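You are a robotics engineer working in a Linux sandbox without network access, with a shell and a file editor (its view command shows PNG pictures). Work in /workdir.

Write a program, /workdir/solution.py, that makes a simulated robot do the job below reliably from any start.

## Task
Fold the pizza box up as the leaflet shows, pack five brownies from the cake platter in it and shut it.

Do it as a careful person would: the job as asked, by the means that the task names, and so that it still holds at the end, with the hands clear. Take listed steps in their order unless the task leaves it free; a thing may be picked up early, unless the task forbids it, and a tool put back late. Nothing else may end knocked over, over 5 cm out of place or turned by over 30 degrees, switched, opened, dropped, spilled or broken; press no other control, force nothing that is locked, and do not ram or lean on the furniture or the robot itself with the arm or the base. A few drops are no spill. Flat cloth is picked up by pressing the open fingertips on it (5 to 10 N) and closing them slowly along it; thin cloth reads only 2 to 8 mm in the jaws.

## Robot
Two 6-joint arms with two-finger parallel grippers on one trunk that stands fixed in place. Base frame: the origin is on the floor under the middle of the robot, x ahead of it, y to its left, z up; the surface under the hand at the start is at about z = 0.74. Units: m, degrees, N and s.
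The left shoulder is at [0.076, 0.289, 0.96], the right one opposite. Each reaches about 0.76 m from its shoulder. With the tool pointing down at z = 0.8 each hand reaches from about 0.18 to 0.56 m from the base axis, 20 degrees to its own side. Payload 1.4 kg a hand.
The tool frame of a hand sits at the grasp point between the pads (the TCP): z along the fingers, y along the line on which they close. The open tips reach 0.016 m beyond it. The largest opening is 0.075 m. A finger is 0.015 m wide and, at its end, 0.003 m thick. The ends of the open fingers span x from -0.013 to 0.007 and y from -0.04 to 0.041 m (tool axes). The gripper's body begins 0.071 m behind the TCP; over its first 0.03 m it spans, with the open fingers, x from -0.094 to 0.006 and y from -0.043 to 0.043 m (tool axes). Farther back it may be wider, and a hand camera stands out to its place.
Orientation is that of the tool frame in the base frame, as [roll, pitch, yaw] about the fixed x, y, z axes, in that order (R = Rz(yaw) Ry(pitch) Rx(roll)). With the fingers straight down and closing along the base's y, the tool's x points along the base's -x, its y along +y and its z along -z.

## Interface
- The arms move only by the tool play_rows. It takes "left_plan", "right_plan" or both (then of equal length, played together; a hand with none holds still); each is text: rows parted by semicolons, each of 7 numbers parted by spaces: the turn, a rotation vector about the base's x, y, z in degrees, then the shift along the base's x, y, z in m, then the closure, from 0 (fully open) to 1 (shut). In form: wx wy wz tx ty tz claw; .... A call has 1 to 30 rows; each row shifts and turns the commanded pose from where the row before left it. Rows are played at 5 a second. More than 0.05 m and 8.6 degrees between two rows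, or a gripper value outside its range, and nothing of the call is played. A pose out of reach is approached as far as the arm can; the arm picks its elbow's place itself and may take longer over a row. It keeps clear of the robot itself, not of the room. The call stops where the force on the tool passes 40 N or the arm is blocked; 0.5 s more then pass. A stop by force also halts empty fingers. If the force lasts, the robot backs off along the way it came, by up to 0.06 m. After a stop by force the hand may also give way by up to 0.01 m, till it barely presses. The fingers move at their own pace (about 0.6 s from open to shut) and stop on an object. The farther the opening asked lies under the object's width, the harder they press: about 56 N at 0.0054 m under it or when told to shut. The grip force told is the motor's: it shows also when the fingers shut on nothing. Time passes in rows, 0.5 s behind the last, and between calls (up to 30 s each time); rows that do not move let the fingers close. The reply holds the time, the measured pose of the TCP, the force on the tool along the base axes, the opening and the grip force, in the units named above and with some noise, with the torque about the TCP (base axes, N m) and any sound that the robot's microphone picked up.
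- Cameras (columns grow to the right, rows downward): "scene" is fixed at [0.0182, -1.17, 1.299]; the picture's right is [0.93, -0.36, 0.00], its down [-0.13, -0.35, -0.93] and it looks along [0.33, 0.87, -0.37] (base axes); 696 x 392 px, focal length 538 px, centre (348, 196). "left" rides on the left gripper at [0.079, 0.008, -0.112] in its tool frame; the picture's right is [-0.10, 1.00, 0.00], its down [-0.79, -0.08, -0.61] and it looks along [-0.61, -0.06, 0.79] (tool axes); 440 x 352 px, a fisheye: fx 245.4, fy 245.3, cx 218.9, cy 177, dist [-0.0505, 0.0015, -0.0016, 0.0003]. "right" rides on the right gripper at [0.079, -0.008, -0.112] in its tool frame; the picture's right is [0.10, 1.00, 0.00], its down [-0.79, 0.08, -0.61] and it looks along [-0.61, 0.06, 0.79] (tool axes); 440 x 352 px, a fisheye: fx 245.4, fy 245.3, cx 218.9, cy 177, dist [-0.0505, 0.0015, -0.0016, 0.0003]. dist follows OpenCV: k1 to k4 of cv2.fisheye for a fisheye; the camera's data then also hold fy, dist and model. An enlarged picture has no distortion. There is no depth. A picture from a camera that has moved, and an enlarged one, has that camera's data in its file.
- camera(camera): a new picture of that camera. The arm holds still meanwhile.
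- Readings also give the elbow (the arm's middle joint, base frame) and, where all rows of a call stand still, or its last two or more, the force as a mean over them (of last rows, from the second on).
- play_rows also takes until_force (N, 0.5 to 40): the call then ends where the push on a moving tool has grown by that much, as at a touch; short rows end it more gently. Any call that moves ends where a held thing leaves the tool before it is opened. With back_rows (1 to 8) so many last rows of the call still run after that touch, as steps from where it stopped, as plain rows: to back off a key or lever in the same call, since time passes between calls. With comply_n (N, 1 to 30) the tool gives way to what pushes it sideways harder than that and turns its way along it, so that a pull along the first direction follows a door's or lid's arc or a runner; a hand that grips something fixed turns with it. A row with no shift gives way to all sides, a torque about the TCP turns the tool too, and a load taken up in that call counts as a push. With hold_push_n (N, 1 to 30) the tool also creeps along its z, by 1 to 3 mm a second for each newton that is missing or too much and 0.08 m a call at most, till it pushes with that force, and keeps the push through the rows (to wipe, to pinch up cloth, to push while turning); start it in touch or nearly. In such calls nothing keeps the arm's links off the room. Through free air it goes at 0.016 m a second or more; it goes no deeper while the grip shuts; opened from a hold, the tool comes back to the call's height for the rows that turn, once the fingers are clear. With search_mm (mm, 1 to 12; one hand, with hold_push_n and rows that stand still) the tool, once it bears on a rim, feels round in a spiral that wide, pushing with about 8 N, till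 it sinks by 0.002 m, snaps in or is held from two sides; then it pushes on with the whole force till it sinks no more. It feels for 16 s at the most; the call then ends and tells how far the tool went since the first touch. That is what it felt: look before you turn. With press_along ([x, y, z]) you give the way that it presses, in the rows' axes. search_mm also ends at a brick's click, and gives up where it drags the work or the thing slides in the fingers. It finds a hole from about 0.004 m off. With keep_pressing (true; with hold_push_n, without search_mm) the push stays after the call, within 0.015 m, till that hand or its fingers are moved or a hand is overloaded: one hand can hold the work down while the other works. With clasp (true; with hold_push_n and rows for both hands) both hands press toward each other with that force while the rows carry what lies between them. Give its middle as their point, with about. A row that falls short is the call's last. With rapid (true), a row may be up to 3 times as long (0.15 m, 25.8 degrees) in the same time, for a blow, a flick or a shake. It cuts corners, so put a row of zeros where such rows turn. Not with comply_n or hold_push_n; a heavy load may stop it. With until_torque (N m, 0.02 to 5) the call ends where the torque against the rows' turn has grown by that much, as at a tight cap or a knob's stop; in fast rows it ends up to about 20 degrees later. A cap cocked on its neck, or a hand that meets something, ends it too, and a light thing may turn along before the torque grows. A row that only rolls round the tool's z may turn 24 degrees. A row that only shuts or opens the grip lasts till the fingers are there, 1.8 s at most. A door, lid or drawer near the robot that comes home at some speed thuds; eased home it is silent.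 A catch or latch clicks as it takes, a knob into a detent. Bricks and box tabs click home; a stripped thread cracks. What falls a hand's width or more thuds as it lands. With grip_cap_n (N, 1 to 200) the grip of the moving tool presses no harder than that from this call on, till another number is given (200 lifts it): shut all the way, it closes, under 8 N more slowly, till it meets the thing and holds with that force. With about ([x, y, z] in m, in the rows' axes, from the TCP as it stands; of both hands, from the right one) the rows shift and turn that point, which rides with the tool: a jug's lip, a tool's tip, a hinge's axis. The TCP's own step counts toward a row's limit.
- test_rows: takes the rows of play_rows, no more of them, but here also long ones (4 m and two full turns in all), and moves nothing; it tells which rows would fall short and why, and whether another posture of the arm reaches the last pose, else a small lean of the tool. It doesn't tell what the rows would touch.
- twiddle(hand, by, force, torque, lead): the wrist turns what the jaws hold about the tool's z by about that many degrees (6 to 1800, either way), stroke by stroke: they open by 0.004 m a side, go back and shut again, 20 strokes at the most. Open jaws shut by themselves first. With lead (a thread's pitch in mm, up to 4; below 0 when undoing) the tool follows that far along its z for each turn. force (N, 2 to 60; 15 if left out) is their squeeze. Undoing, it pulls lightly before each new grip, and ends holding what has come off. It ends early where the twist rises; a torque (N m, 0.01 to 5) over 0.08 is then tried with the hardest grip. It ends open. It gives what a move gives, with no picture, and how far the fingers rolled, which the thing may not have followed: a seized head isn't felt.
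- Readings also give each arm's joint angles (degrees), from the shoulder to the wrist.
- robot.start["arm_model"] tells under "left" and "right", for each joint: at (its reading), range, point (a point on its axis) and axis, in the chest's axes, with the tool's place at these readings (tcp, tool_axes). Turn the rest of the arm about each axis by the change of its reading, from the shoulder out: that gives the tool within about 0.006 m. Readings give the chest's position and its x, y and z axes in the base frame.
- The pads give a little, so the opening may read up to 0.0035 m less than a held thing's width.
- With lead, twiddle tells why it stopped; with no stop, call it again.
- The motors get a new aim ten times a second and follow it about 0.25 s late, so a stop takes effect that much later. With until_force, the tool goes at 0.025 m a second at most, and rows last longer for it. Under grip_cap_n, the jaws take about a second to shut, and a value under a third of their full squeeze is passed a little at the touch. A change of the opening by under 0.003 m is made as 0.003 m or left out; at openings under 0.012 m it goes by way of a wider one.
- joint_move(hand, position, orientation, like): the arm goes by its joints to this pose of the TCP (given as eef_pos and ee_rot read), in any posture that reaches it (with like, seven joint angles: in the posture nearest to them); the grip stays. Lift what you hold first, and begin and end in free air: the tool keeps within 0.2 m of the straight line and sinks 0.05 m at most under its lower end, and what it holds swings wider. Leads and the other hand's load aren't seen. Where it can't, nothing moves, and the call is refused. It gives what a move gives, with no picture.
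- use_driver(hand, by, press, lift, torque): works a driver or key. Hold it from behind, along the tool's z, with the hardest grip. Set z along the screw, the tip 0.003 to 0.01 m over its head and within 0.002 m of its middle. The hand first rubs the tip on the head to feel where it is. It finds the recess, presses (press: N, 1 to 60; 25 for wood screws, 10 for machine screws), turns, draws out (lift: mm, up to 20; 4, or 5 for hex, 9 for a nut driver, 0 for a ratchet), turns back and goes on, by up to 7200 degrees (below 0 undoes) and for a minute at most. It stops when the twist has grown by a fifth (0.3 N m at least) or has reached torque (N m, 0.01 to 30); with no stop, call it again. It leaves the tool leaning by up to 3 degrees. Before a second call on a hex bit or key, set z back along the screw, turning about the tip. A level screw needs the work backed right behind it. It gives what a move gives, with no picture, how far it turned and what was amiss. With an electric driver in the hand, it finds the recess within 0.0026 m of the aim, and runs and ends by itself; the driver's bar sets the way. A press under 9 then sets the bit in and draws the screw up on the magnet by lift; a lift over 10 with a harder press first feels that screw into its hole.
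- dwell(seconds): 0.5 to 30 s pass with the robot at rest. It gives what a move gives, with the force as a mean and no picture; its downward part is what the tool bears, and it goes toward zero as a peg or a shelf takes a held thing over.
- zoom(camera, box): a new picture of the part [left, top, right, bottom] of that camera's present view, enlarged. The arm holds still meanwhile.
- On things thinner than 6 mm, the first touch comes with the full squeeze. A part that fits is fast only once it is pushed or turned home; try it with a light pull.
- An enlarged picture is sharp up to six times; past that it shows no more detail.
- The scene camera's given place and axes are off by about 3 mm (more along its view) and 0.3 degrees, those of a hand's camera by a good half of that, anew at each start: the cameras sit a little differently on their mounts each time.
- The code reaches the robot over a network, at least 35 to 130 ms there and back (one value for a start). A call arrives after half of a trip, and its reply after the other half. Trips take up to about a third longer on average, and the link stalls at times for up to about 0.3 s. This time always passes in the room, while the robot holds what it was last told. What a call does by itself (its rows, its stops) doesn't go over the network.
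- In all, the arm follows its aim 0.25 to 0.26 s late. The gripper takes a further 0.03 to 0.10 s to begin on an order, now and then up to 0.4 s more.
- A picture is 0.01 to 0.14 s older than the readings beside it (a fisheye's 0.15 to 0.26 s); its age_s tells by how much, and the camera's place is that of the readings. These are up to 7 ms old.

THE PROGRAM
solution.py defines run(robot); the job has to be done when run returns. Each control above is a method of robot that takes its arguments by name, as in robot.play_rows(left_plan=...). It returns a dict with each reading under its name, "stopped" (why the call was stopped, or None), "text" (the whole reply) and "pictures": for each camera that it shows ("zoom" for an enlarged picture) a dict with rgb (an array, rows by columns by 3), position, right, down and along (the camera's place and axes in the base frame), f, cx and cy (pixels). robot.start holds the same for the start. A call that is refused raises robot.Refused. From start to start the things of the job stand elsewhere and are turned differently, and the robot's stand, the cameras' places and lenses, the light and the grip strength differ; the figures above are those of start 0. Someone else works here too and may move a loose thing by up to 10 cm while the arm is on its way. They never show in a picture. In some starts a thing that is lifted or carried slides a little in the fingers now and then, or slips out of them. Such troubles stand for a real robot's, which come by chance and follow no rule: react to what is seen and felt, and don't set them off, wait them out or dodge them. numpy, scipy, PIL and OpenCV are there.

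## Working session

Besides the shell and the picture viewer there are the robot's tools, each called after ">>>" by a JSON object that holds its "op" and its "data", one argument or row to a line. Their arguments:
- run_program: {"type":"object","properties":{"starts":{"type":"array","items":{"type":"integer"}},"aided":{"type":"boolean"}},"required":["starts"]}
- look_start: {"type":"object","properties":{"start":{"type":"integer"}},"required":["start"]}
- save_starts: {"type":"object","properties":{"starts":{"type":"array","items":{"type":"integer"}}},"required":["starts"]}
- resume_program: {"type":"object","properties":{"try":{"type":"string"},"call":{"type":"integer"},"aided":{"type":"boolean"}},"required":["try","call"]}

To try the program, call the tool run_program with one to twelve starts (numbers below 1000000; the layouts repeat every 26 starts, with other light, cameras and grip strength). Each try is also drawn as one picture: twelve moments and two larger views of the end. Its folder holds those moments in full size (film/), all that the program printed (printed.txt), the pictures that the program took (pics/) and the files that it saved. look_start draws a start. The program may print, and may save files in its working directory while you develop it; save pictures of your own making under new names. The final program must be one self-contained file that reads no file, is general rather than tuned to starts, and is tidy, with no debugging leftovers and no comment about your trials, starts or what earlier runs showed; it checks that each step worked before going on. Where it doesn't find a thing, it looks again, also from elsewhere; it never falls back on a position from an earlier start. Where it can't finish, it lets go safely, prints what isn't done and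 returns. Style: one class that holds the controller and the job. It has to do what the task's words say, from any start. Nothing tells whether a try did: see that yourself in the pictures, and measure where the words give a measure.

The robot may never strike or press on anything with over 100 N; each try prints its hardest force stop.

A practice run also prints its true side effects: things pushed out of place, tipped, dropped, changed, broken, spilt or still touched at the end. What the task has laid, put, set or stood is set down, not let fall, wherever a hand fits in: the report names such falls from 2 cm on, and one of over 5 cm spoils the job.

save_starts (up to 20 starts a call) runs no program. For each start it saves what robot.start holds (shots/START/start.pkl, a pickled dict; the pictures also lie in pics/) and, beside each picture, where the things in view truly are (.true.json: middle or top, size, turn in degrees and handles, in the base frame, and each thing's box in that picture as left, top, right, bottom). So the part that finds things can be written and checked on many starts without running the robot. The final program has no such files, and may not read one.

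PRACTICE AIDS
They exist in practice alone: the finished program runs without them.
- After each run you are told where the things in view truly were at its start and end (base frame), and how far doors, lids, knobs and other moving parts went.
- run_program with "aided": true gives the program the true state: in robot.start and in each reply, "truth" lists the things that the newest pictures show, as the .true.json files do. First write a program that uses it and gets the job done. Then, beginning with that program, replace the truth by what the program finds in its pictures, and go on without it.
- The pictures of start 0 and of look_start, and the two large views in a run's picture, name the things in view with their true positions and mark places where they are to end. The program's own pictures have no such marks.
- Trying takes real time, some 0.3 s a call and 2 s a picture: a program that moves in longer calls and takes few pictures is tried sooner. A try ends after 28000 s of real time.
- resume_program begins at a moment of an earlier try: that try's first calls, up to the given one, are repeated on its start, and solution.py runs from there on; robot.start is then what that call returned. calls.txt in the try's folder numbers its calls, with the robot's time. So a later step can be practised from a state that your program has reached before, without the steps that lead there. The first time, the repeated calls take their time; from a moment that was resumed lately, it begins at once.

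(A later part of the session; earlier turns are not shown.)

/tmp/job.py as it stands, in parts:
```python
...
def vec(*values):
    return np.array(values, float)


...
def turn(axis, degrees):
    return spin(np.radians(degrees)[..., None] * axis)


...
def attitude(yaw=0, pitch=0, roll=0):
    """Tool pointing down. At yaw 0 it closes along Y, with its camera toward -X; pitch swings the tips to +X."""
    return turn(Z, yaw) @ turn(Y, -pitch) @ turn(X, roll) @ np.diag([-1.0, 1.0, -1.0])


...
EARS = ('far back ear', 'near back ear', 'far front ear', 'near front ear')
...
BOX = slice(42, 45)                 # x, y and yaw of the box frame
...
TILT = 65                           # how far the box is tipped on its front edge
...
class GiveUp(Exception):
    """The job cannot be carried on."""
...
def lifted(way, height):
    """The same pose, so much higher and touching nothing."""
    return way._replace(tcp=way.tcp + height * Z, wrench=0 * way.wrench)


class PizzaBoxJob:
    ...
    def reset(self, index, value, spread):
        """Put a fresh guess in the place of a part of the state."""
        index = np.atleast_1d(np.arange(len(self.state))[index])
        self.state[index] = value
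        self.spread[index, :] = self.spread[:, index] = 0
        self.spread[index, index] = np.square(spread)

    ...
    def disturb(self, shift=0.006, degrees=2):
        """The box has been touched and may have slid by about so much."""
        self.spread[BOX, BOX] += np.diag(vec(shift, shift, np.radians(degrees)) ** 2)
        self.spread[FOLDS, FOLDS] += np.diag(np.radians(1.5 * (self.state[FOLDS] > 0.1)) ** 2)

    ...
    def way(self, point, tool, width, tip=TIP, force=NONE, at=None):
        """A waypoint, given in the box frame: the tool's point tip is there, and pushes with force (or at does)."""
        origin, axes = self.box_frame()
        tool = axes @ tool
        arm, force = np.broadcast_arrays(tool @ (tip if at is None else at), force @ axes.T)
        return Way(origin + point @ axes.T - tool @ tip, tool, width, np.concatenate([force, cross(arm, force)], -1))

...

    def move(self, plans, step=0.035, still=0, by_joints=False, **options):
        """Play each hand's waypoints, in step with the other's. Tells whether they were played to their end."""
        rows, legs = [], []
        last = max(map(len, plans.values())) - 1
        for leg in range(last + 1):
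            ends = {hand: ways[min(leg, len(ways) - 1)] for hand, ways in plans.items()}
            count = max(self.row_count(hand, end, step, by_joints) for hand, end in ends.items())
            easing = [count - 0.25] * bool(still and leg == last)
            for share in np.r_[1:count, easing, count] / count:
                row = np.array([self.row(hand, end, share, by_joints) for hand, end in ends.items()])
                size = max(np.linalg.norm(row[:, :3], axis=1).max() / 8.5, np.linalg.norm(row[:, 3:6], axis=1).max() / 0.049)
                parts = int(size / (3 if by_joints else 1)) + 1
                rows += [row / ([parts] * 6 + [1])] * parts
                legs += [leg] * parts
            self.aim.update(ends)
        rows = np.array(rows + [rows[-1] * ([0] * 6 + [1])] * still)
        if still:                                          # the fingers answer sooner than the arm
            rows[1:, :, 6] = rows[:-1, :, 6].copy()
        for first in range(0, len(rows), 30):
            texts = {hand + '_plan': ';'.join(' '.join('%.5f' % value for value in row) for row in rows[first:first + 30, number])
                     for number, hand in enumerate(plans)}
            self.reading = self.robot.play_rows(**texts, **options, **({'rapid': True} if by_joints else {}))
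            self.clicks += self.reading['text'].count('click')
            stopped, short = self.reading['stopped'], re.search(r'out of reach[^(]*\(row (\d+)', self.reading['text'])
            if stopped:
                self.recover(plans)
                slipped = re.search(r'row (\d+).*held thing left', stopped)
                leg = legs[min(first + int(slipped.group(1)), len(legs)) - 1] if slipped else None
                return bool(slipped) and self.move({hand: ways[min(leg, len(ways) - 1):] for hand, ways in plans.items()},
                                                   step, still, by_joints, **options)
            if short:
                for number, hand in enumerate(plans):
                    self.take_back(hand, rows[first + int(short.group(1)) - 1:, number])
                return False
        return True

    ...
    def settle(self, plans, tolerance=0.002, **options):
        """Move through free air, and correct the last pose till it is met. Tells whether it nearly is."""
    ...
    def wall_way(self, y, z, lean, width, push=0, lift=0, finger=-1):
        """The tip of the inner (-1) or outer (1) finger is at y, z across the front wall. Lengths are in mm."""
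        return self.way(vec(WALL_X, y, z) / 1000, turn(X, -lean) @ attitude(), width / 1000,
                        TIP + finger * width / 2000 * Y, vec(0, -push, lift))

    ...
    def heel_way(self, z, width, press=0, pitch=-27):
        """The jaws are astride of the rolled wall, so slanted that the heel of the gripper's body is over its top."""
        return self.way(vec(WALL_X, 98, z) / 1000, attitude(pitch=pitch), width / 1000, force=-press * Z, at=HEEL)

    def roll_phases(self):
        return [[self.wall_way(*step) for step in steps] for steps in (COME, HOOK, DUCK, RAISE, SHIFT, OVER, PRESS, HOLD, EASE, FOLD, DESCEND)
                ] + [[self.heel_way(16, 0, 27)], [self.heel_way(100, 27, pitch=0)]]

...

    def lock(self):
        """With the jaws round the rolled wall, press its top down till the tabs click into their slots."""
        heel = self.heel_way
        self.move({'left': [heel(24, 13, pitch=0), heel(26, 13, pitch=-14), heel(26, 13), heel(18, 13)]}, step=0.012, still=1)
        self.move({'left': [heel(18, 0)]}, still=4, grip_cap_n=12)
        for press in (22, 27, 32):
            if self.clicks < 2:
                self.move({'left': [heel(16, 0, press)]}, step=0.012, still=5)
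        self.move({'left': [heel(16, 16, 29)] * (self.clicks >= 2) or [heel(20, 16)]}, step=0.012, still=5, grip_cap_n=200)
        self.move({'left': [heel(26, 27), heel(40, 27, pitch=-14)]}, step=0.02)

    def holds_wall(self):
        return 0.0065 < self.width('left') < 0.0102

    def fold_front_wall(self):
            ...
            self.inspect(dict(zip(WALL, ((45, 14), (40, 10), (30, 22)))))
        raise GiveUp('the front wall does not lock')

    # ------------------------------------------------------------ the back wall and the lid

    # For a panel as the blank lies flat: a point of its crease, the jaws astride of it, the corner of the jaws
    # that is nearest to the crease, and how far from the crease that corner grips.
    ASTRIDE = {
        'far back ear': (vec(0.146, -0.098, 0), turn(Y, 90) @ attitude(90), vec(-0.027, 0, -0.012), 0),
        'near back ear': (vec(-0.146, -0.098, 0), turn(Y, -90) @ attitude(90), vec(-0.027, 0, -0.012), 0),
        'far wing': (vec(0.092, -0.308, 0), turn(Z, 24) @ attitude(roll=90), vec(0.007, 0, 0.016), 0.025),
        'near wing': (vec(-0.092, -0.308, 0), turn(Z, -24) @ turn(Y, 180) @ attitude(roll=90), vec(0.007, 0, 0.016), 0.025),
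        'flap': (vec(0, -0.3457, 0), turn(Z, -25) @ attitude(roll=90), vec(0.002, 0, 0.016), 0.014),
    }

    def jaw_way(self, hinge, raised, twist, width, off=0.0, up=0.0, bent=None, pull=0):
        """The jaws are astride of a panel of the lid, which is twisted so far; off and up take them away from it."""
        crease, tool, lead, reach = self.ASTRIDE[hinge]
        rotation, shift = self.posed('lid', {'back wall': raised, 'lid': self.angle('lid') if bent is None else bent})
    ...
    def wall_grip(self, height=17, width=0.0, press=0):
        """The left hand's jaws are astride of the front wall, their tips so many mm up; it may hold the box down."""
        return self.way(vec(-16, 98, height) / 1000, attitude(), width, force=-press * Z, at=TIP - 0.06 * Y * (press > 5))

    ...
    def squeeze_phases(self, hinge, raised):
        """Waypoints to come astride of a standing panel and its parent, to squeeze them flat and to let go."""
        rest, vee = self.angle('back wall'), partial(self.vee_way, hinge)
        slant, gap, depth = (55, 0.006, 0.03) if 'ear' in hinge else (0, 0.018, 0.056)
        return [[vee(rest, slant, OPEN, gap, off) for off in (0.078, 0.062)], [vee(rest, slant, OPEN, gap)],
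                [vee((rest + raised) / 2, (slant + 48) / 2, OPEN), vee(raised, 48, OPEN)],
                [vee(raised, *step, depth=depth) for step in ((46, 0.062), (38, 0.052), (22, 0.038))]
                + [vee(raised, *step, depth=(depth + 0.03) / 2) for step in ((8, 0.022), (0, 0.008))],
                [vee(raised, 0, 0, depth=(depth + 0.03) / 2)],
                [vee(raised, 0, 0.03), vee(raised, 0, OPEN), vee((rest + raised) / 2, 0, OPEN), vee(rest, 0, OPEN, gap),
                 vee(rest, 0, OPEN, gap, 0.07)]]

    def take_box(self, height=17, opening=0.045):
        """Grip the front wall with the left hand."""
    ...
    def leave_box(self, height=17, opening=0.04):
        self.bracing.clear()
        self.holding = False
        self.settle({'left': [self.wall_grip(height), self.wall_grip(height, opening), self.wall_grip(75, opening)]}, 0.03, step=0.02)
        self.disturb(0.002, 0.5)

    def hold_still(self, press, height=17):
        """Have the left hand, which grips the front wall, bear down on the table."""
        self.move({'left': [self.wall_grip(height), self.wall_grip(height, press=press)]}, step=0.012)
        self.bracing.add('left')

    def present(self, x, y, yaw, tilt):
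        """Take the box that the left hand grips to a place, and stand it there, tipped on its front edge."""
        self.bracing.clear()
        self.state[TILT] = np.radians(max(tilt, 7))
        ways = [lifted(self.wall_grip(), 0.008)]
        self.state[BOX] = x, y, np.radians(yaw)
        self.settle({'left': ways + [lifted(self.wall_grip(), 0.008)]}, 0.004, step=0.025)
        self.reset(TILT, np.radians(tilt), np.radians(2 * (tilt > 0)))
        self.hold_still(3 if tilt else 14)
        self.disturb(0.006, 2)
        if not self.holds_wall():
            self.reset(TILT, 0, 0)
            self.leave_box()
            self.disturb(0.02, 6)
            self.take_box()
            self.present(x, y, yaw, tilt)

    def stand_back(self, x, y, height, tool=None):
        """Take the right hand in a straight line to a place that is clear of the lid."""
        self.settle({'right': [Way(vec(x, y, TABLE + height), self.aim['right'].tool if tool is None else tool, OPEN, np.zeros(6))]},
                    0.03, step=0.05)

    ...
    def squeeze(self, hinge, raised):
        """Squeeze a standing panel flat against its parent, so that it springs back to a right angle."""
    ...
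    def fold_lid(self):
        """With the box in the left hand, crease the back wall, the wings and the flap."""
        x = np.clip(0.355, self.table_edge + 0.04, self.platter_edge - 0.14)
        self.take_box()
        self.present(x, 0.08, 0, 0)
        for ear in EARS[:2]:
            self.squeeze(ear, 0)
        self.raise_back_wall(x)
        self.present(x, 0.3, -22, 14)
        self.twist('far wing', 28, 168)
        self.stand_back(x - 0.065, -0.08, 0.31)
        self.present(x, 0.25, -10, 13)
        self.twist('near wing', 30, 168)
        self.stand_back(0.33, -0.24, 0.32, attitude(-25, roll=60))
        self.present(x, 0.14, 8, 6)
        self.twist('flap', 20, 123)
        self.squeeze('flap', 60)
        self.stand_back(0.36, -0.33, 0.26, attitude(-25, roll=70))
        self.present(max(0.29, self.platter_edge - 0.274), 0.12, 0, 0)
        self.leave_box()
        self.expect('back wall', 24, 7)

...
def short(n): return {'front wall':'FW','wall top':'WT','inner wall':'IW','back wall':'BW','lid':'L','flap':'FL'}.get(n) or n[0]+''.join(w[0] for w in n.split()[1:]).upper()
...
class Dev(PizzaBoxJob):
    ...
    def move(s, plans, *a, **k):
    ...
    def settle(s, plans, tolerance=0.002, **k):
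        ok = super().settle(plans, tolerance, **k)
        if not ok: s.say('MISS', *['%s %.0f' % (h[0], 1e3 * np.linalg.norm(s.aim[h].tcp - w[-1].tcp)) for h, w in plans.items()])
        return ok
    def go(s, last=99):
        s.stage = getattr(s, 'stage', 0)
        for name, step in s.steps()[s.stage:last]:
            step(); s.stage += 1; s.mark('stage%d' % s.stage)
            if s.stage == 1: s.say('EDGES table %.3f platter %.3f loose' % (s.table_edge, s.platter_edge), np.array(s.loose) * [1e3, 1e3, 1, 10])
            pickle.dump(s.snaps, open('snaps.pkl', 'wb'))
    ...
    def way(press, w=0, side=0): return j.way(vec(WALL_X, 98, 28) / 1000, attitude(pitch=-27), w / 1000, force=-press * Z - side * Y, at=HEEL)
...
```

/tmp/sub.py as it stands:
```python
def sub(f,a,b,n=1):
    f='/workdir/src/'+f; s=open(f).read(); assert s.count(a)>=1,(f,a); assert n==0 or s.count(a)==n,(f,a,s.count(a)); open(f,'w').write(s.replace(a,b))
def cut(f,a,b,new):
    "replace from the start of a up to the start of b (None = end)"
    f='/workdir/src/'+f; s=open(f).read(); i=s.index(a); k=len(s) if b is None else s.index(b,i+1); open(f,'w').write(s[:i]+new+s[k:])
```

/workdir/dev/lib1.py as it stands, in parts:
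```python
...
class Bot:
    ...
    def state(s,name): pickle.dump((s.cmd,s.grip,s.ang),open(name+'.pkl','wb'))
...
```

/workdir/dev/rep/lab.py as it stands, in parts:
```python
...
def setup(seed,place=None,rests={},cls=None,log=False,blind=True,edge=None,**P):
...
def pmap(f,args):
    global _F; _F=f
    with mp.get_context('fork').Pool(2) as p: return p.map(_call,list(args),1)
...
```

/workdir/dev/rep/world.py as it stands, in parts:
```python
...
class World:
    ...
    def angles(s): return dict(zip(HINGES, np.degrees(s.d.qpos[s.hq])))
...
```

```bash
cd /workdir; cat src/h_pack.py src/i_shut.py src/z_run.py; cat /tmp/e.py
```

```text
    # ------------------------------------------------------------ packing the brownies

    # Two columns of slots: X, the Y where a brownie comes down, and the Y that it is then moved up to.
    SLOTS = [(x, *ys) for ys in ((-0.04, -0.058), (0.018, -0.005), (0.056, 0.048)) for x in (0.04, -0.04)]
    SNUG = 0.04                                            # the opening that holds a brownie with about 4 N

    def easiest(self, choices, clear=True, least=-np.inf):
        """The choice whose waypoints are best within reach and clear of the box, or None if none scores the least."""
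        rim, best = self.obstacles(), (least, None)
        for choice in sorted(choices, key=lambda choice: choice.cost):
            if 12 - choice.cost > best[0]:
                ways = stack(choice.phases())
                margin = min(self.margin(choice.hand, ways).min(), self.leeway(ways, rim).min() if clear else np.inf)
                best = max(best, (min(margin, 12, 3 * margin) - choice.cost, choice), key=lambda entry: entry[0])
        return best[1]

    @staticmethod
    def astride(spot, heading, pitch, short, width, up=0.0):
        """The jaws are astride of a brownie that stands on spot, their tips so far short of its middle."""
        tool = attitude(heading, pitch)
        tip = spot + (up + 0.001 + 0.007 * sin(pitch)) * Z - short * turn(Z, heading)[:, 0]
        return Way(tip - tool @ TIP, tool, width, np.zeros(6))

    def pick_ways(self, heading, pitch, short, spot):
        """Waypoints to look at a brownie from higher up and from close by, to stand astride of it and to lift it."""
        at = partial(self.astride, spot, heading, pitch, short)
        return [at(0.07, 0.11), at(0.07, 0.04), at(0.07), at(self.SNUG, 0.075)]

    def place_ways(self, heading, pitch, short, slot):
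        """Waypoints to bring a brownie over a slot, down, up to its neighbour, to let go and to come away."""
        origin, axes = self.box_frame()
        down, home = (origin + axes @ vec(slot[0], y, CARD) for y in slot[1:])
        return [self.astride(spot, heading + np.degrees(self.state[BOX][2]), pitch, short, width, up) for spot, width, up in (
            (down, 0.047, 0.075), (down, 0.047, 0.003), (home, 0.047, 0.002), (home, 0.047, -0.001), (home, 0.062, 0), (home, 0.062, 0.08))]

    def spot_brownie(self, hand, near, reach):
        """Look for the brownie that is nearest to a spot: its spot and yaw, and how its spot shifts with its height."""
        picture = self.snap(hand)
        found = self.find_brownies(hand, picture, near[2] - TABLE, near[:2], vec(reach, reach))
        found = found[(found[:, 3] > 0.6) & ~self.is_packed(found)]
        if not len(found):
            return None
        x, y, yaw, _ = found[np.linalg.norm(found[:, :2] - near[:2], axis=1).argmin()]
        ray = self.eye(hand, picture, self.state)[0] - vec(x, y, near[2] + BROWNIE[2])
        return vec(x, y, near[2]), yaw, ray / ray[2]

    def pick(self, spot, yaw):
        """Lift the brownie that is near a spot. Tells which hand holds it and how, or None."""
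        for _ in range(3):
            turns = (0,) if spot[0] > self.platter_edge else (0, 90, -90)
            choice = self.easiest([
                Choice(0.12 * pitch + 0.4 * abs(skew) + 500 * short + 0.01 * abs(quarter), hand,
                       partial(self.pick_ways, yaw + quarter + skew, pitch, short, spot))
                for hand, quarter, skew, pitch, short in product(HANDS, turns, (0, 7, -7, 14, -14), range(8, 57, 6), (0, 0.009))], least=-30)
            if not choice:
                return None
            hand, grip = choice.hand, choice.phases.args[:3]
            self.park(OTHER[hand])
            self.glide(hand, choice.phases()[0], 0.01)
            first = self.spot_brownie(hand, spot, 0.12)
            if not first:
                return None
            planned, (spot, yaw, slope) = vec(*spot[:2], yaw / 400), first
            if np.abs(planned - [*spot[:2], yaw / 400]).max() > 0.03:
                continue
            self.settle({hand: self.pick_ways(*grip, spot)[1:2]}, 0.004)
            second = self.spot_brownie(hand, spot, 0.04)
            if not second or np.linalg.norm(second[0] - spot) > 0.015:
                continue
            parallax = second[2] - slope
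            spot = second[0] + second[2] * np.clip(parallax @ (spot - second[0]) / (parallax @ parallax + 0.1), -0.008, 0.008)
            _, close, around, up = self.pick_ways(*grip, spot)
            self.settle({hand: [close]}, 0.003)
            self.move({hand: [around]}, step=0.015, still=1)
            self.move({hand: [around._replace(width=self.SNUG)]}, step=0.1, still=4, grip_cap_n=5)
            if self.holds(hand):
                self.move({hand: [up]}, step=0.02)
                if self.holds(hand):
                    return hand, *grip[1:]
                self.move({hand: [around._replace(width=self.SNUG, tcp=around.tcp + 0.024 * Z)]}, step=0.02)
            self.move({hand: [self.aim[hand]._replace(width=around.width), up._replace(width=around.width)]})
        return None

    def holds(self, hand):
        return self.reading[hand + '_gripper_force'] > 1.2 and self.width(hand) > 0.03

    def carry(self, hand, way):
        """Take what the hand holds to a waypoint, as low as the box lets it."""
        start, rim = self.aim[hand], self.obstacles()
        tools = spin(np.linspace(0, 1, 12)[:, None] * rotvec_of(way.tool @ start.tool.T)) @ start.tool
        for height in np.arange(0, 0.13, 0.02):
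            if self.leeway(Way(np.linspace(start.tcp, way.tcp, 12) + height * Z, tools, 0.06, None), rim).min() > 18:
                break
        self.settle({hand: [lifted(start, height), lifted(way, height), way][:3 if height else 2]}, 0.003)

    def place(self, hand, picked, short, slot):
        """Set the brownie that a hand holds, picked at some pitch, down in a slot."""
        choice = self.easiest([Choice(0.2 * abs(pitch - picked) + 0.1 * pitch, hand, partial(self.place_ways, heading, pitch, short, slot))
                               for heading, pitch in product((90, -90), range(0, 46, 5))])
        self.carry(hand, choice.phases()[0]._replace(width=self.SNUG))
        self.observe(hand, self.snap(hand))
        *ways, released, away = choice.phases()
        above, down, *home = (way._replace(width=self.SNUG) for way in ways)
        if self.holds(hand):
            self.settle({hand: [above]}, 0.003)
            self.move({hand: [down]}, step=0.02, still=1)
            self.move({hand: home}, step=0.01, still=1)
            self.move({hand: [released]}, step=0.1, still=2)
        self.move({hand: [away]})
        self.disturb(0.002, 0.5)

    def on_floor(self, brownies):
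        """Where brownies (rows that begin with x, y) are in the box frame."""
        origin, axes = self.box_frame()
        return (brownies[:, :2] - origin[:2]) @ axes[:2, :2]

    def is_packed(self, brownies):
        """Which brownies lie in one of the box's columns, clear of where the lid's wings and flap go."""
        across, along = self.on_floor(brownies).T
        return (np.abs(np.abs(across) - 0.042) < 0.02) & (np.abs(along + 0.008) < 0.069)

    def look_in(self, hand):
        """The brownies that are seen in the box."""
        choice = self.easiest([Choice(0.1 * pitch + 2 * np.linalg.norm(rotvec_of(attitude(heading) @ self.aim[hand].tool.T)), hand,
                                      lambda tool=attitude(heading, pitch): [self.way(NONE, tool, OPEN, 0.21 * Z)])
                               for heading, pitch in product((90, 45, 0, -45, -90), (0, 10, 20, 30))])
        self.glide(hand, choice.phases()[0])
        found = self.find_brownies(hand, self.look(hand), CARD, self.state[BOX][:2], vec(0.11, 0.11))
        return found[np.abs(self.on_floor(found)).max(1) < 0.085]

    def note_brownies(self, hand, picture):
        """Add the brownies that a picture shows outside the box's columns to those that are known."""
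        for brownie in self.find_brownies(hand, picture, PLATTER, vec(0.48, 0), vec(0.3, 0.42)):
            if brownie[3] > 0.6 and not self.is_packed(brownie[None])[0]:
                self.loose = [known for known in self.loose if np.linalg.norm(known[:2] - brownie[:2]) > 0.042] + [brownie]

    def seek_brownies(self):
        """Look over the platter and the table with both hands."""
        self.loose = []
        for hand in HANDS:
            self.park(OTHER[hand])
            for x, pitch in ((min(self.platter_edge - 0.17, 0.48), 35), (0.33, 0)):
                self.overhead(hand, x, 0.1, 0.24, -10, pitch)
                self.note_brownies(hand, self.snap(hand))

    def pack(self):
        """Bring brownies into the box till five are seen in it."""
        inside, self.loose = np.zeros((0, 4)), []
        for _ in range(12):
            taken = self.on_floor(inside)
            free = [slot for slot in self.SLOTS if np.all(np.any(np.abs(taken - slot[:2]) > (0.062, 0.046), 1))]
            astray = inside[~self.is_packed(inside)]
            if not self.loose and not len(astray):
                self.seek_brownies()
            self.loose.sort(key=lambda brownie: -brownie[1])
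            if not free or not (self.loose or len(astray)):
                break
            x, y, yaw, _ = astray[0] if len(astray) else self.loose.pop()
            held = self.pick(vec(x, y, TABLE + (PLATTER if x > self.platter_edge else 0.002)), yaw)
            if held:
                self.place(*held, free[0])
            inside = self.look_in(held[0] if held else 'left' if y > 0 else 'right')
            if len(inside) >= 5 and self.is_packed(inside).all():
                return
        if len(inside) < 5:
            raise GiveUp('only %d brownies are in the box' % len(inside))

    # ------------------------------------------------------------ shutting the lid

    def shut_phases(self, across, pitch, raised=88):
        """Waypoints to get under the lid, to stand it up, to ease off, to lead the wings and then the flap in,
        to press the lid down near its front edge and to come away."""
        rest, at = self.angle('back wall'), partial(self.lid_way, across, pitch)
        return [[at(rest, 0, 0.27, 72, 0.03), at(rest, 0, 0.165, 72, 0.022)],
                [at(*step, push=1) for step in ((rest + 8, 0, 0.165, 72), *self.RISE)],
                [at(90, 9, 0.14, 64, push=0.5)],
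                [at(*step, push=2) for step in ((92, 28, 0.13, 58), (92, 42, 0.12, 50), (92, 55, 0.11, 40))],
                [at(*step, push=3) for step in ((raised + 2, 66, 0.105, 32), (raised, 76, 0.1, 27))]
                + [at(raised, 90, 0.1, 22, push=push) for push in (4, 8)],
                [at(90, 90, 0.1, 20, push=2), at(90, 90, 0.1, 18, 0.012), at(90, 90, 0.165, 12, 0.014)]
                + [at(90, 90, 0.165, 12, push=push) for push in (0, 5, 12)],
                [at(90, 90, 0.165, 12, off) for off in (0.004, 0.03, 0.12)]]

    def backstop(self, *steps):
        """Move the shut fingers of the left hand in front of the front wall, by steps of y and z in mm."""
        self.settle({'left': [self.wall_way(y, z, 35, 0, x=-16) for y, z in steps]}, 0.004, step=0.02)

    def lower_lid(self):
        """Push the lid over with the right hand, while the left one keeps the box from tipping and sliding."""
        choice = self.easiest([Choice(60 * abs(across) + 0.1 * pitch, 'right', partial(self.lid_path, across, pitch))
                               for across, pitch in product((0, 0.025, 0.05, -0.03, -0.06), (0, 12, 24))], False)
        self.park('right')
        self.take_box(28, 0.03)
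        self.hold_still(12, 28)
        under, rise, ease, wings, _, press, away = self.shut_phases(*choice.phases.args)
        self.glide('right', lifted(under[0], 0.12))
        self.settle({'right': under}, 0.005)
        self.move({'right': rise + ease}, step=0.016, still=1)
        self.leave_box(28, 0.03)
        self.backstop((125, 70), (112, 27))
        self.move({'left': [self.wall_way(106, 27, 35, 0, x=-16)]}, step=0.01)
        for raised in (88, 82, 76):
            self.move({'right': wings}, step=0.012, still=1)
            flap = self.shut_phases(*choice.phases.args, raised)[4]
            self.move({'right': flap}, step=0.01, still=4)
            if self.in_box('right', TIP)[0][2] < 0.066:
                break
            self.move({'right': flap[1::-1]}, step=0.014)
            wings = wings[-1:]
        self.backstop((135, 50), (230, 150))
        self.move({'right': press}, step=0.014, still=3)
        self.settle({'right': away}, 0.03, step=0.012)
        self.disturb(0.008, 3)

    def lid_path(self, across, pitch):
        return [way for phase in self.shut_phases(across, pitch) for way in (phase[0], phase[-1])]

    def shut(self):
        self.lower_lid()
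        self.park('right')
        for hinge in ('back wall', 'far wing', 'near wing', 'flap'):
            self.expect(hinge, 90, 3)
        self.inspect({'lid': (80, 14)})
        if self.angle('back wall') + self.angle('lid') < 171:
            raise GiveUp('the lid does not stay shut')

    # ------------------------------------------------------------ the whole job

    def retire(self):
        """Let go of the box and take both hands out of the way."""
        self.move({'right': [self.aim['right']._replace(width=OPEN, wrench=np.zeros(6))]} if self.holding else
                  {hand: [self.aim[hand]] for hand in HANDS}, still=1, grip_cap_n=200)
        if self.holding:
            self.settle({'right': [lifted(self.aim['right'], 0.05)]}, 0.03)
            self.park('right')
            self.reset(TILT, 0, 0)
            self.leave_box()
        self.let_go()
        for hand in HANDS:
            self.park(hand)

    def steps(self):
        return [('find the blank and the brownies', self.survey), ('fold the sides up', self.fold_sides),
                ('stand the sides upright', self.flatten_sides), ('fold the ears in', self.fold_ears),
                ('roll the front wall over the ears', self.fold_front_wall),
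                ('crease the back wall, the wings and the flap', self.fold_lid), ('pack five brownies', self.pack),
                ('shut the lid', self.shut)]

    def run(self):
        steps = self.steps()
        try:
            while steps:
                steps[0][1]()
                del steps[0]
        except (GiveUp, self.robot.Refused) as trouble:
            print('Stopped: %s. Not done: %s.' % (trouble, '; '.join(name for name, _ in steps)))
        self.retire()


def run(robot):
    PizzaBoxJob(robot).run()
def run(robot): main(robot, lambda j: j.go(), retire=True)
```

```bash
cd /workdir; cat dev/rep/lab.py | cut -c1-220 | head -70; cat dev/rep/run.py | cut -c1-200; nproc
```

```text
# stage experiments in the replica, with an oracle in place of the pictures
import sys,os,time,io; os.environ['OMP_NUM_THREADS']=os.environ['OPENBLAS_NUM_THREADS']='1'
sys.path[:0]=['/workdir/dev/rep','/tmp']
import world, job, multiprocessing as mp
from job import *
cv2.setNumThreads(1); os.makedirs('/tmp/rep/x',exist_ok=True); os.chdir('/tmp/rep/x')
class Lab(Dev):
    NOISE=1.0; ANGLE=2.0
    def keep(s): pass
    def learn_fingertips(s,*a): pass
    def snap(s,hand): s.reading={**s.reading,**s.robot.camera(camera=hand)}; return s.reading['pictures'][hand]
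    def observe(s,hand,picture):
        if not s.w.blind: return super().observe(hand,picture)
        w,r=s.w,s.rng; o,R=w.box(); p=w.place(); tilt=np.arcsin(-R[2,1]); s.reset(TILT,tilt if s.state[TILT] else 0,0.01*(s.state[TILT]>0))
        o=o+R@(0.103*Y)-turn(Z,p[2])@(0.103*Y)
        s.reset(BOX,vec(*o[:2],np.radians(p[2]))+(s.bias+r.normal(size=3)*.6)*vec(.0012,.0012,.006)*s.NOISE,[.001,.001,.005])
        for h,a in w.angles().items():
            if s.doubt(h)>1 or abs(a-s.angle(h))>5: s.expect(h,a+r.normal()*s.ANGLE*(abs(a)>3),2)
        s.sighted.add(hand); s.say(s.head(),'SEE'); return True
    def jump(s,hand,way):
        q=s.motor_angles(hand,way)[0]; s.w.put_hand(hand,*forward(s.root[hand],q)[:2],way.width); s.w.advance(.1); s.reading=s.w.reply(); s.rebase(hand,way.width,True)
    def shot(s,text=''):
        if s.views is None: return
        im=np.concatenate([s.w.view(**v) for v in s.views],0); a=s.w.angles()
        for k,t in enumerate(('%.1f %s'%(s.w.t,text),' '.join('%s%.0f'%(n,s.A(n)) for n in s.show))): cv2.putText(im,t,(2,11+12*k),0,.38,(255,255,0),1)
        s.frames.append(im)
    def film(s,every,views,show):
        s.views,s.show=views,show; s.next=0
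        def hook(w):
            if every and w.t>=s.next: s.next=w.t+every; s.shot()
        s.w.hook=hook
    def save(s,cols=5,name='/tmp/a.png',pick=slice(None)):
        F=s.frames[pick]; F=F+[0*F[0]]*(-len(F)%cols); cv2.imwrite(name,np.concatenate([np.concatenate(F[i:i+cols],1) for i in range(0,len(F),cols)],0)[...,::-1])
    def A(s,*names): a=s.w.angles(); return vec(*[a[n] for n in HINGES if short(n) in names]) if len(names)>1 else [a[n] for n in HINGES if short(n)==names[0]][0]
    def peak(s,name):
        i=[short(n) for n in HINGES].index(name); v=np.degrees(s.w.peak[i]); s.w.peak[i]=-9; return v
def setup(seed,place=None,rests={},cls=None,log=False,blind=True,edge=None,**P):
    w=world.World(seed,blind=blind,**P); rests={[n for n in HINGES if short(n)==k][0]:v for k,v in rests.items()}
    if edge is not None:
        dx=edge-(w.m.geom('platter').pos[0]-.035)
        for g in ('table','platter'): w.m.geom(g).pos[0]+=dx
        for i in range(5): w.d.qpos[w.m.jnt_qposadr[w.m.body('b%d'%i).jntadr[0]]]+=dx
        w.m.bvh_aabb[w.m.body_bvhadr[0]:][:w.m.body_bvhnum[0],3]+=abs(dx)
    j=(cls or Lab)(w); j.w=w; j.rng=r=np.random.default_rng(seed+77); j.bias=r.normal(size=3); j.frames=[]; j.views=None
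    j.out=sys.stdout if log is True else open(log or '/dev/null','w')
    for h in HANDS:
        j.reset(ARM[h],w.err[h]+np.r_[np.zeros(12),r.normal(size=3)*.001*j.NOISE,np.zeros(6)],ARM_SPREAD*.1); j.jump(h,Way(vec(.3,.45*SIDE[h],.98),attitude(),OPEN,np.zeros(6)))
    if place is not None or rests: w.set_box(w.place() if place is None else vec(*place),rests); w.advance(.6)
    j.platter_edge=w.m.geom('platter').pos[0]-.036; j.table_edge=j.platter_edge-.35
    j.loose=[vec(*w.d.body('b%d'%i).xpos[:2],0,.9) for i in range(5)]
    b=w.blind; w.blind=True; j.observe('left',None); j.observe('right',None); w.blind=b; w.peak[:]=0; j.reading=w.reply(); return j
def _call(a):
    try: return _F(*a) if isinstance(a,tuple) else _F(a)
    except GiveUp as e: return 'GIVEUP %s'%e
def pmap(f,args):
    global _F; _F=f
    with mp.get_context('fork').Pool(2) as p: return p.map(_call,list(args),1)
def tips(j,h):
    p,R=j.w.tool(h); o,B=j.w.box(); w=j.w.d.qpos[j.w.fq[h]]
    return [((p+R@vec(-.001,k*(w[i]+.001),.016)-o)@B*1e3) for i,k in enumerate((1,-1))]
def con(j,least=.5,skip=('table',)):
    nm=lambda n:short(n) if n in HINGES else n.replace('left','L').replace('right','R')
    return ' '.join('%s/%s:%.0f'%(nm(a),nm(b),v) for (a,b),v in j.w.contacts(least).items() if not(('table' in (a,b) or 'platter' in (a,b)) and not(a[:4] in('left','righ') or b[:4] in('left','righ'))))
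def sweep(f,ranges,n,seed0=0,fmt='%5.2f',bins=4):
    """f(seed, params) -> score(s). Prints the mean score in each quarter of each parameter's range."""
    r=np.random.default_rng(seed0+5); K=[{k:(v[r.integers(len(v))] if isinstance(v,list) else r.uniform(*v)) for k,v in ranges.items()} for _ in range(n)]
    t=time.time(); R=pmap(f,[(seed0+i,k) for i,k in enumerate(K)]); ok=[i for i,x in enumerate(R) if not isinstance(x,str)]; S=np.array([R[i] for i in ok],float).reshape(len(ok),-1); K=[K[i] for i in ok]
    print('n',len(ok),'of',n,'mean',*[fmt%v for v in S.mean(0)],'%.0fs'%(time.time()-t)); pickle.dump((K,S,ok),open('/tmp/sweep.pkl','wb'))
    for k,v in ranges.items():
        b=np.array([v.index(x[k]) if isinstance(v,list) else int((x[k]-v[0])/(v[1]-v[0])*bins) for x in K]); m=len(v) if isinstance(v,list) else bins
# run.py STARTS [k=v ...]: run /tmp/job.py in the replica
import sys,os,time,io,contextlib; os.environ['OMP_NUM_THREADS']=os.environ['OPENBLAS_NUM_THREADS']='1'
sys.path[:0]=['/workdir/dev/rep','/tmp']
from world import *
from multiprocessing import Pool
cv2.setNumThreads(1)
def one(n):
    D='/tmp/rep/start%d'%n; os.makedirs(D,exist_ok=True); os.chdir(D); import job; job.START=n
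    t=time.time(); w=World(n,**PAR); o=io.StringIO()
    with contextlib.redirect_stdout(o): job.run(w)
    return '%d: %s | real %.0fs hardest %.0f'%(n,o.getvalue().replace('\n',' '),time.time()-t,w.hardest)
PAR={a.split('=')[0]:eval(a.split('=')[1]) for a in sys.argv[2:]}
if __name__=='__main__':
    with Pool(2,maxtasksperchild=1) as p:
        for r in p.imap(one,eval('[%s]'%sys.argv[1])): print(r,flush=True)
2
```

```bash
cd /workdir; cp -r src /tmp/src_24; cat > /tmp/p1.py <<'E'
exec(open('/tmp/sub.py').read())
cut('f_wall.py','    def lock(self):','    def holds_wall(self):','''    def lock(self):
        """With the jaws round the rolled wall, thrust its top down till the tabs click into their slots."""
        heel = self.heel_way
        self.move({'left': [heel(28, 13, pitch=0), heel(30, 13, pitch=-14), heel(30, 13)]}, step=0.012, still=1)
        self.move({'left': [heel(28, 0)]}, still=4, grip_cap_n=12)
        for cap in (12, 12, 14, 16, 12, 18, 14, 22):
            self.move({'left': [heel(28, 0, 27)]}, step=0.015, still=2, grip_cap_n=cap)
            done = self.clicks >= 2
            self.move({'left': [heel(4, 0, 40)]}, step=0.1, still=2, abrupt=True)
            if done:
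                break
        self.move({'left': [heel(28, 0, 10), heel(30, 20), heel(30, 27), heel(44, 27, pitch=-14)]}, step=0.02, grip_cap_n=200)

''')
sub('f_wall.py',"[[self.heel_way(16, 0, 27)]","[[self.heel_way(28, 0, 27)]")
sub('c_move.py',"def move(self, plans, step=0.035, still=0, by_joints=False, **options):","def move(self, plans, step=0.035, still=0, by_joints=False, abrupt=False, **options):")
sub('c_move.py',"easing = [count - 0.25] * bool(still and leg == last)","easing = [count - 0.25] * bool(still and leg == last and not abrupt)")
sub('c_move.py',"parts = int(size / (3 if by_joints else 1)) + 1","parts = int(size / (3 if by_joints or abrupt else 1)) + 1")
sub('c_move.py',"**({'rapid': True} if by_joints else {}))","**({'rapid': True} if by_joints or abrupt else {}))")
sub('c_move.py',"step, still, by_joints, **options)","step, still, by_joints, abrupt, **options)")
sub('i_shut.py','''        self.settle({'left': [self.wall_way(y, z, 35, 0, x=-16) for y, z in steps]}, 0.004, step=0.02)''','''        self.settle({'left': [self.backstop_way(y, z) for y, z in steps]}, 0.004, step=0.02)''')
sub('i_shut.py','''    def backstop(self''','''    def backstop_way(self, y, z):
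        return self.way(vec(-16, y, z) / 1000, turn(X, -35) @ attitude(), 0)

    def backstop(self''')
sub('i_shut.py',"self.wall_way(106, 27, 35, 0, x=-16)","self.backstop_way(106, 27)")
sub('g_lid.py','''        'far back ear': (vec(0.146, -0.098, 0), turn(Y, 90) @ attitude(90), vec(-0.027, 0, -0.012), 0),
        'near back ear': (vec(-0.146, -0.098, 0), turn(Y, -90) @ attitude(90), vec(-0.027, 0, -0.012), 0),
''','')
sub('g_lid.py',"slant, gap, depth = (55, 0.006, 0.03) if 'ear' in hinge else (0, 0.018, 0.056)","slant, gap, depth = 0, 0.018, 0.056")
sub('g_lid.py','''        self.present(x, 0.08, 0, 0)
        for ear in EARS[:2]:
            self.squeeze(ear, 0)
''','')
cut('g_lid.py','    def present(self','    def stand_back(self','''    def present(self, x, y, yaw, tilt):
        """Take the box that the left hand grips to a place, and stand it there, tipped on its front edge."""
        for _ in range(3):
            self.bracing.clear()
            self.state[TILT] = np.radians(max(tilt, 7))
            ways = [lifted(self.wall_grip(), 0.008)]
            self.state[BOX] = x, y, np.radians(yaw)
            self.settle({'left': ways + [lifted(self.wall_grip(), 0.008)]}, 0.004, step=0.025)
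            self.reset(TILT, np.radians(tilt), np.radians(2 * (tilt > 0)))
            self.hold_still(3 if tilt else 14)
            self.disturb(0.006, 2)
            if self.holds_wall():
                return
            self.reset(TILT, 0, 0)
            self.leave_box()
            self.disturb(0.02, 6)
            self.take_box()
        raise GiveUp('the box slips out of the hand')

''')
E
python3 /tmp/p1.py; dev/mk.sh /tmp/e.py; python3 -m pyflakes /tmp/job.py 2>&1 | head; grep -ln "fold_lid" /tmp/*.py | head; grep -n "def set_box" -A14 dev/rep/world.py | cut -c1-200; cat src/b_see.py | sed -n 1,60p
```

```text
python3.13: No module named pyflakes
/tmp/job.py
/tmp/job_19.py
/tmp/job_bg.py
/tmp/job_s6.py
95:    def set_box(s, place, rests={}):
96-        a = np.radians(place[2]) / 2; s.d.qpos[:7] = *place[:2], TABLE + CARD / 2, np.cos(a), 0, 0, np.sin(a); s.d.qvel[:] = 0
97-        for k, v in rests.items():
98-            i = HINGES.index(k); r, a = v if np.ndim(v) else (v - 3 * (v > 30), v); s.rest[i] = np.radians(r); s.d.qpos[s.hq[i]] = np.radians(a)
99-        s.hinges(); mujoco.mj_forward(s.m, s.d)
100-    def bias(s, h, q):
101-        e = s.err[h]; A, ph = s.wave[h]; return e[:6] + e[6:12] * forward(s.root[h], q)[3] + np.radians(.18) * s.P['err'] * np.sin(A @ q + ph)
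102-    def put_hand(s, h, tcp, tool, width=OPEN):
103-        q = inverse(s.root[h], tcp, tool)[0]; s.cmd[h] = tcp, tool; s.qc[h] = q; s.off[h] = s.bias(h, q); s.d.qpos[s.aq[h]] = s.d.ctrl[s.act[h]] = q + s.off[h]
104-        s.d.qpos[s.fq[h]] = width / 2; s.wgoal[h] = s.wnow[h] = width; s.d.ctrl[s.act[h][-1] + 1] = width / 2; s.queue = []; mujoco.mj_forward(s.m, s.d)
105-    def angles(s): return dict(zip(HINGES, np.degrees(s.d.qpos[s.hq])))
106-    def box(s):
107-        b = s.d.body('floor'); R = b.xmat.reshape(3, 3); return b.xpos - R[:, 2] * CARD / 2, R
108-    def place(s):
109-        o, R = s.box(); return vec(*o[:2], np.degrees(np.arctan2(R[1, 0], R[0, 0])))


class GiveUp(Exception):
    """The job cannot be carried on."""


Way = namedtuple('Way', 'tcp tool width wrench')                # a waypoint: true pose, opening, push on the world
# One way to do a step: phases() gives lists of waypoints, and braced tells that the other hand holds the box down.
Choice = namedtuple('Choice', 'cost hand phases braced', defaults=[False])


def stack(ways):
    return Way(*map(np.array, zip(*ways)))


def lifted(way, height):
    """The same pose, so much higher and touching nothing."""
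    return way._replace(tcp=way.tcp + height * Z, wrench=0 * way.wrench)


class PizzaBoxJob:
    """Estimates where the box and the hands truly are, moves the soft arms, and does the job."""

    def __init__(self, robot):
        self.robot, self.reading = robot, robot.start
        self.root = {hand: vec(0.06, y, 0) + robot.start['chest position'] for hand, y in zip(HANDS, (0.3, -0.3))}
        self.state = np.zeros(TILT + 1)
        self.state[BOX] = 0.4, 0, 0
        self.spread = np.diag(np.r_[ARM_SPREAD, ARM_SPREAD, 0.2, 0.2, 0.5, [0.003] * len(HINGES), WOBBLE_SPREAD, 0] ** 2)
        self.sighted, self.loose, self.clicks, self.holding = set(), [], 0, False
        self.table_edge = self.platter_edge = None
        self.lag, self.shy = {hand: np.zeros(6) for hand in HANDS}, dict.fromkeys(HANDS, 0.003)
        self.aim, self.command, self.joints, self.gain, self.bracing = {}, {}, {}, {}, set()
        for hand in HANDS:
            self.rebase(hand, self.width(hand), stopped=True)

    # ------------------------------------------------------------ where things are

    def width(self, hand):
        return self.reading[hand + '_grip_width']

    def read_pose(self, hand):
        return (np.array(self.reading[hand + '_eef_pos']),
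                Rotation.from_euler('xyz', self.reading[hand + '_ee_rot'], degrees=True).as_matrix())

    def true_pose(self, hand, state=None, loaded=False):
        """The TCP's pose in the base frame, with the arm's errors taken out of the reading."""
        errors = (self.state if state is None else state)[ARM[hand]]
        q = inverse(self.root[hand], *self.read_pose(hand))[0]
        jacobian, weight = forward(self.root[hand], q)[2:4]
        q = q + errors[:6] + errors[6:12] * weight
        if loaded:
            q = q + FLEX * jacobian.T @ np.r_[self.reading[hand + '_contact_force'], self.reading[hand + '_ft_torque']] / STIFFNESS
        return forward(self.root[hand] + errors[12:15], q)[:2]

    def box_frame(self, state=None):
        x, y, yaw, tilt = (self.state if state is None else state)[np.r_[BOX, TILT]]
        level = spin(yaw * Z)
        axes = level @ spin(-tilt * X)
        return vec(x, y, TABLE) + (level - axes) @ (0.103 * Y), axes
```

```bash
cd /workdir; cp /tmp/src_24/c_move.py src/; python3 - <<'E'
exec(open('/tmp/sub.py').read())
sub('f_wall.py',"self.move({'left': [heel(4, 0, 40)]}, step=0.1, still=2, abrupt=True)","self.move({'left': [heel(7, 0, 40)]}, step=0.1)")
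E
dev/mk.sh /tmp/e.py; cat > /tmp/l6.py <<'E'
exec(open('/workdir/dev/rep/lab.py').read())
def f(seed):
    j=setup(seed,(.37,0,0),dict(fS=(92,91),nS=(92,91),fFE=(85,90),nFE=(85,90),fBE=(85,85),nBE=(85,85),FW=(90,90),WT=(90,90),IW=(90,90)),log='/tmp/rep/l%d.txt'%seed)
    j.stage=5; t=time.time()
    try: j.go()
    except GiveUp as e: return 'GIVEUP %s'%e
    except Exception: return traceback.format_exc()[-600:]
    return ' '.join('%s%.0f'%(short(n),a) for n,a in j.w.angles().items())+' t%.0f real%.0f'%(j.w.t,time.time()-t)
def g(seed):
    j=setup(seed,(.37,0,0),dict(fS=(92,91),nS=(92,91),fFE=(85,90),nFE=(85,90),fBE=(85,85),nBE=(85,85),FW=(90,90),WT=(90,90),IW=(90,90)),log='/tmp/rep/l%d.txt'%seed,blind=False)
    j.stage=5; t=time.time()
    try: j.go()
    except GiveUp as e: return 'GIVEUP %s'%e
    except Exception: return traceback.format_exc()[-600:]
    return ' '.join('%s%.0f'%(short(n),a) for n,a in j.w.angles().items())+' t%.0f real%.0f'%(j.w.t,time.time()-t)
for r in pmap(g,(1,4)): print(r)
E
time python3 /tmp/l6.py
```

```text
FW90 WT88 IW90 BW40 L25 FL101 fS91 fFE90 fBE89 fW91 nS91 nFE90 nBE89 nW93 t374 real36
FW90 WT88 IW90 BW86 L69 FL97 fS91 fFE90 fBE89 fW89 nS91 nFE90 nBE89 nW89 t354 real35
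real	0m36.839s
user	1m11.317s
sys	0m0.220s
```

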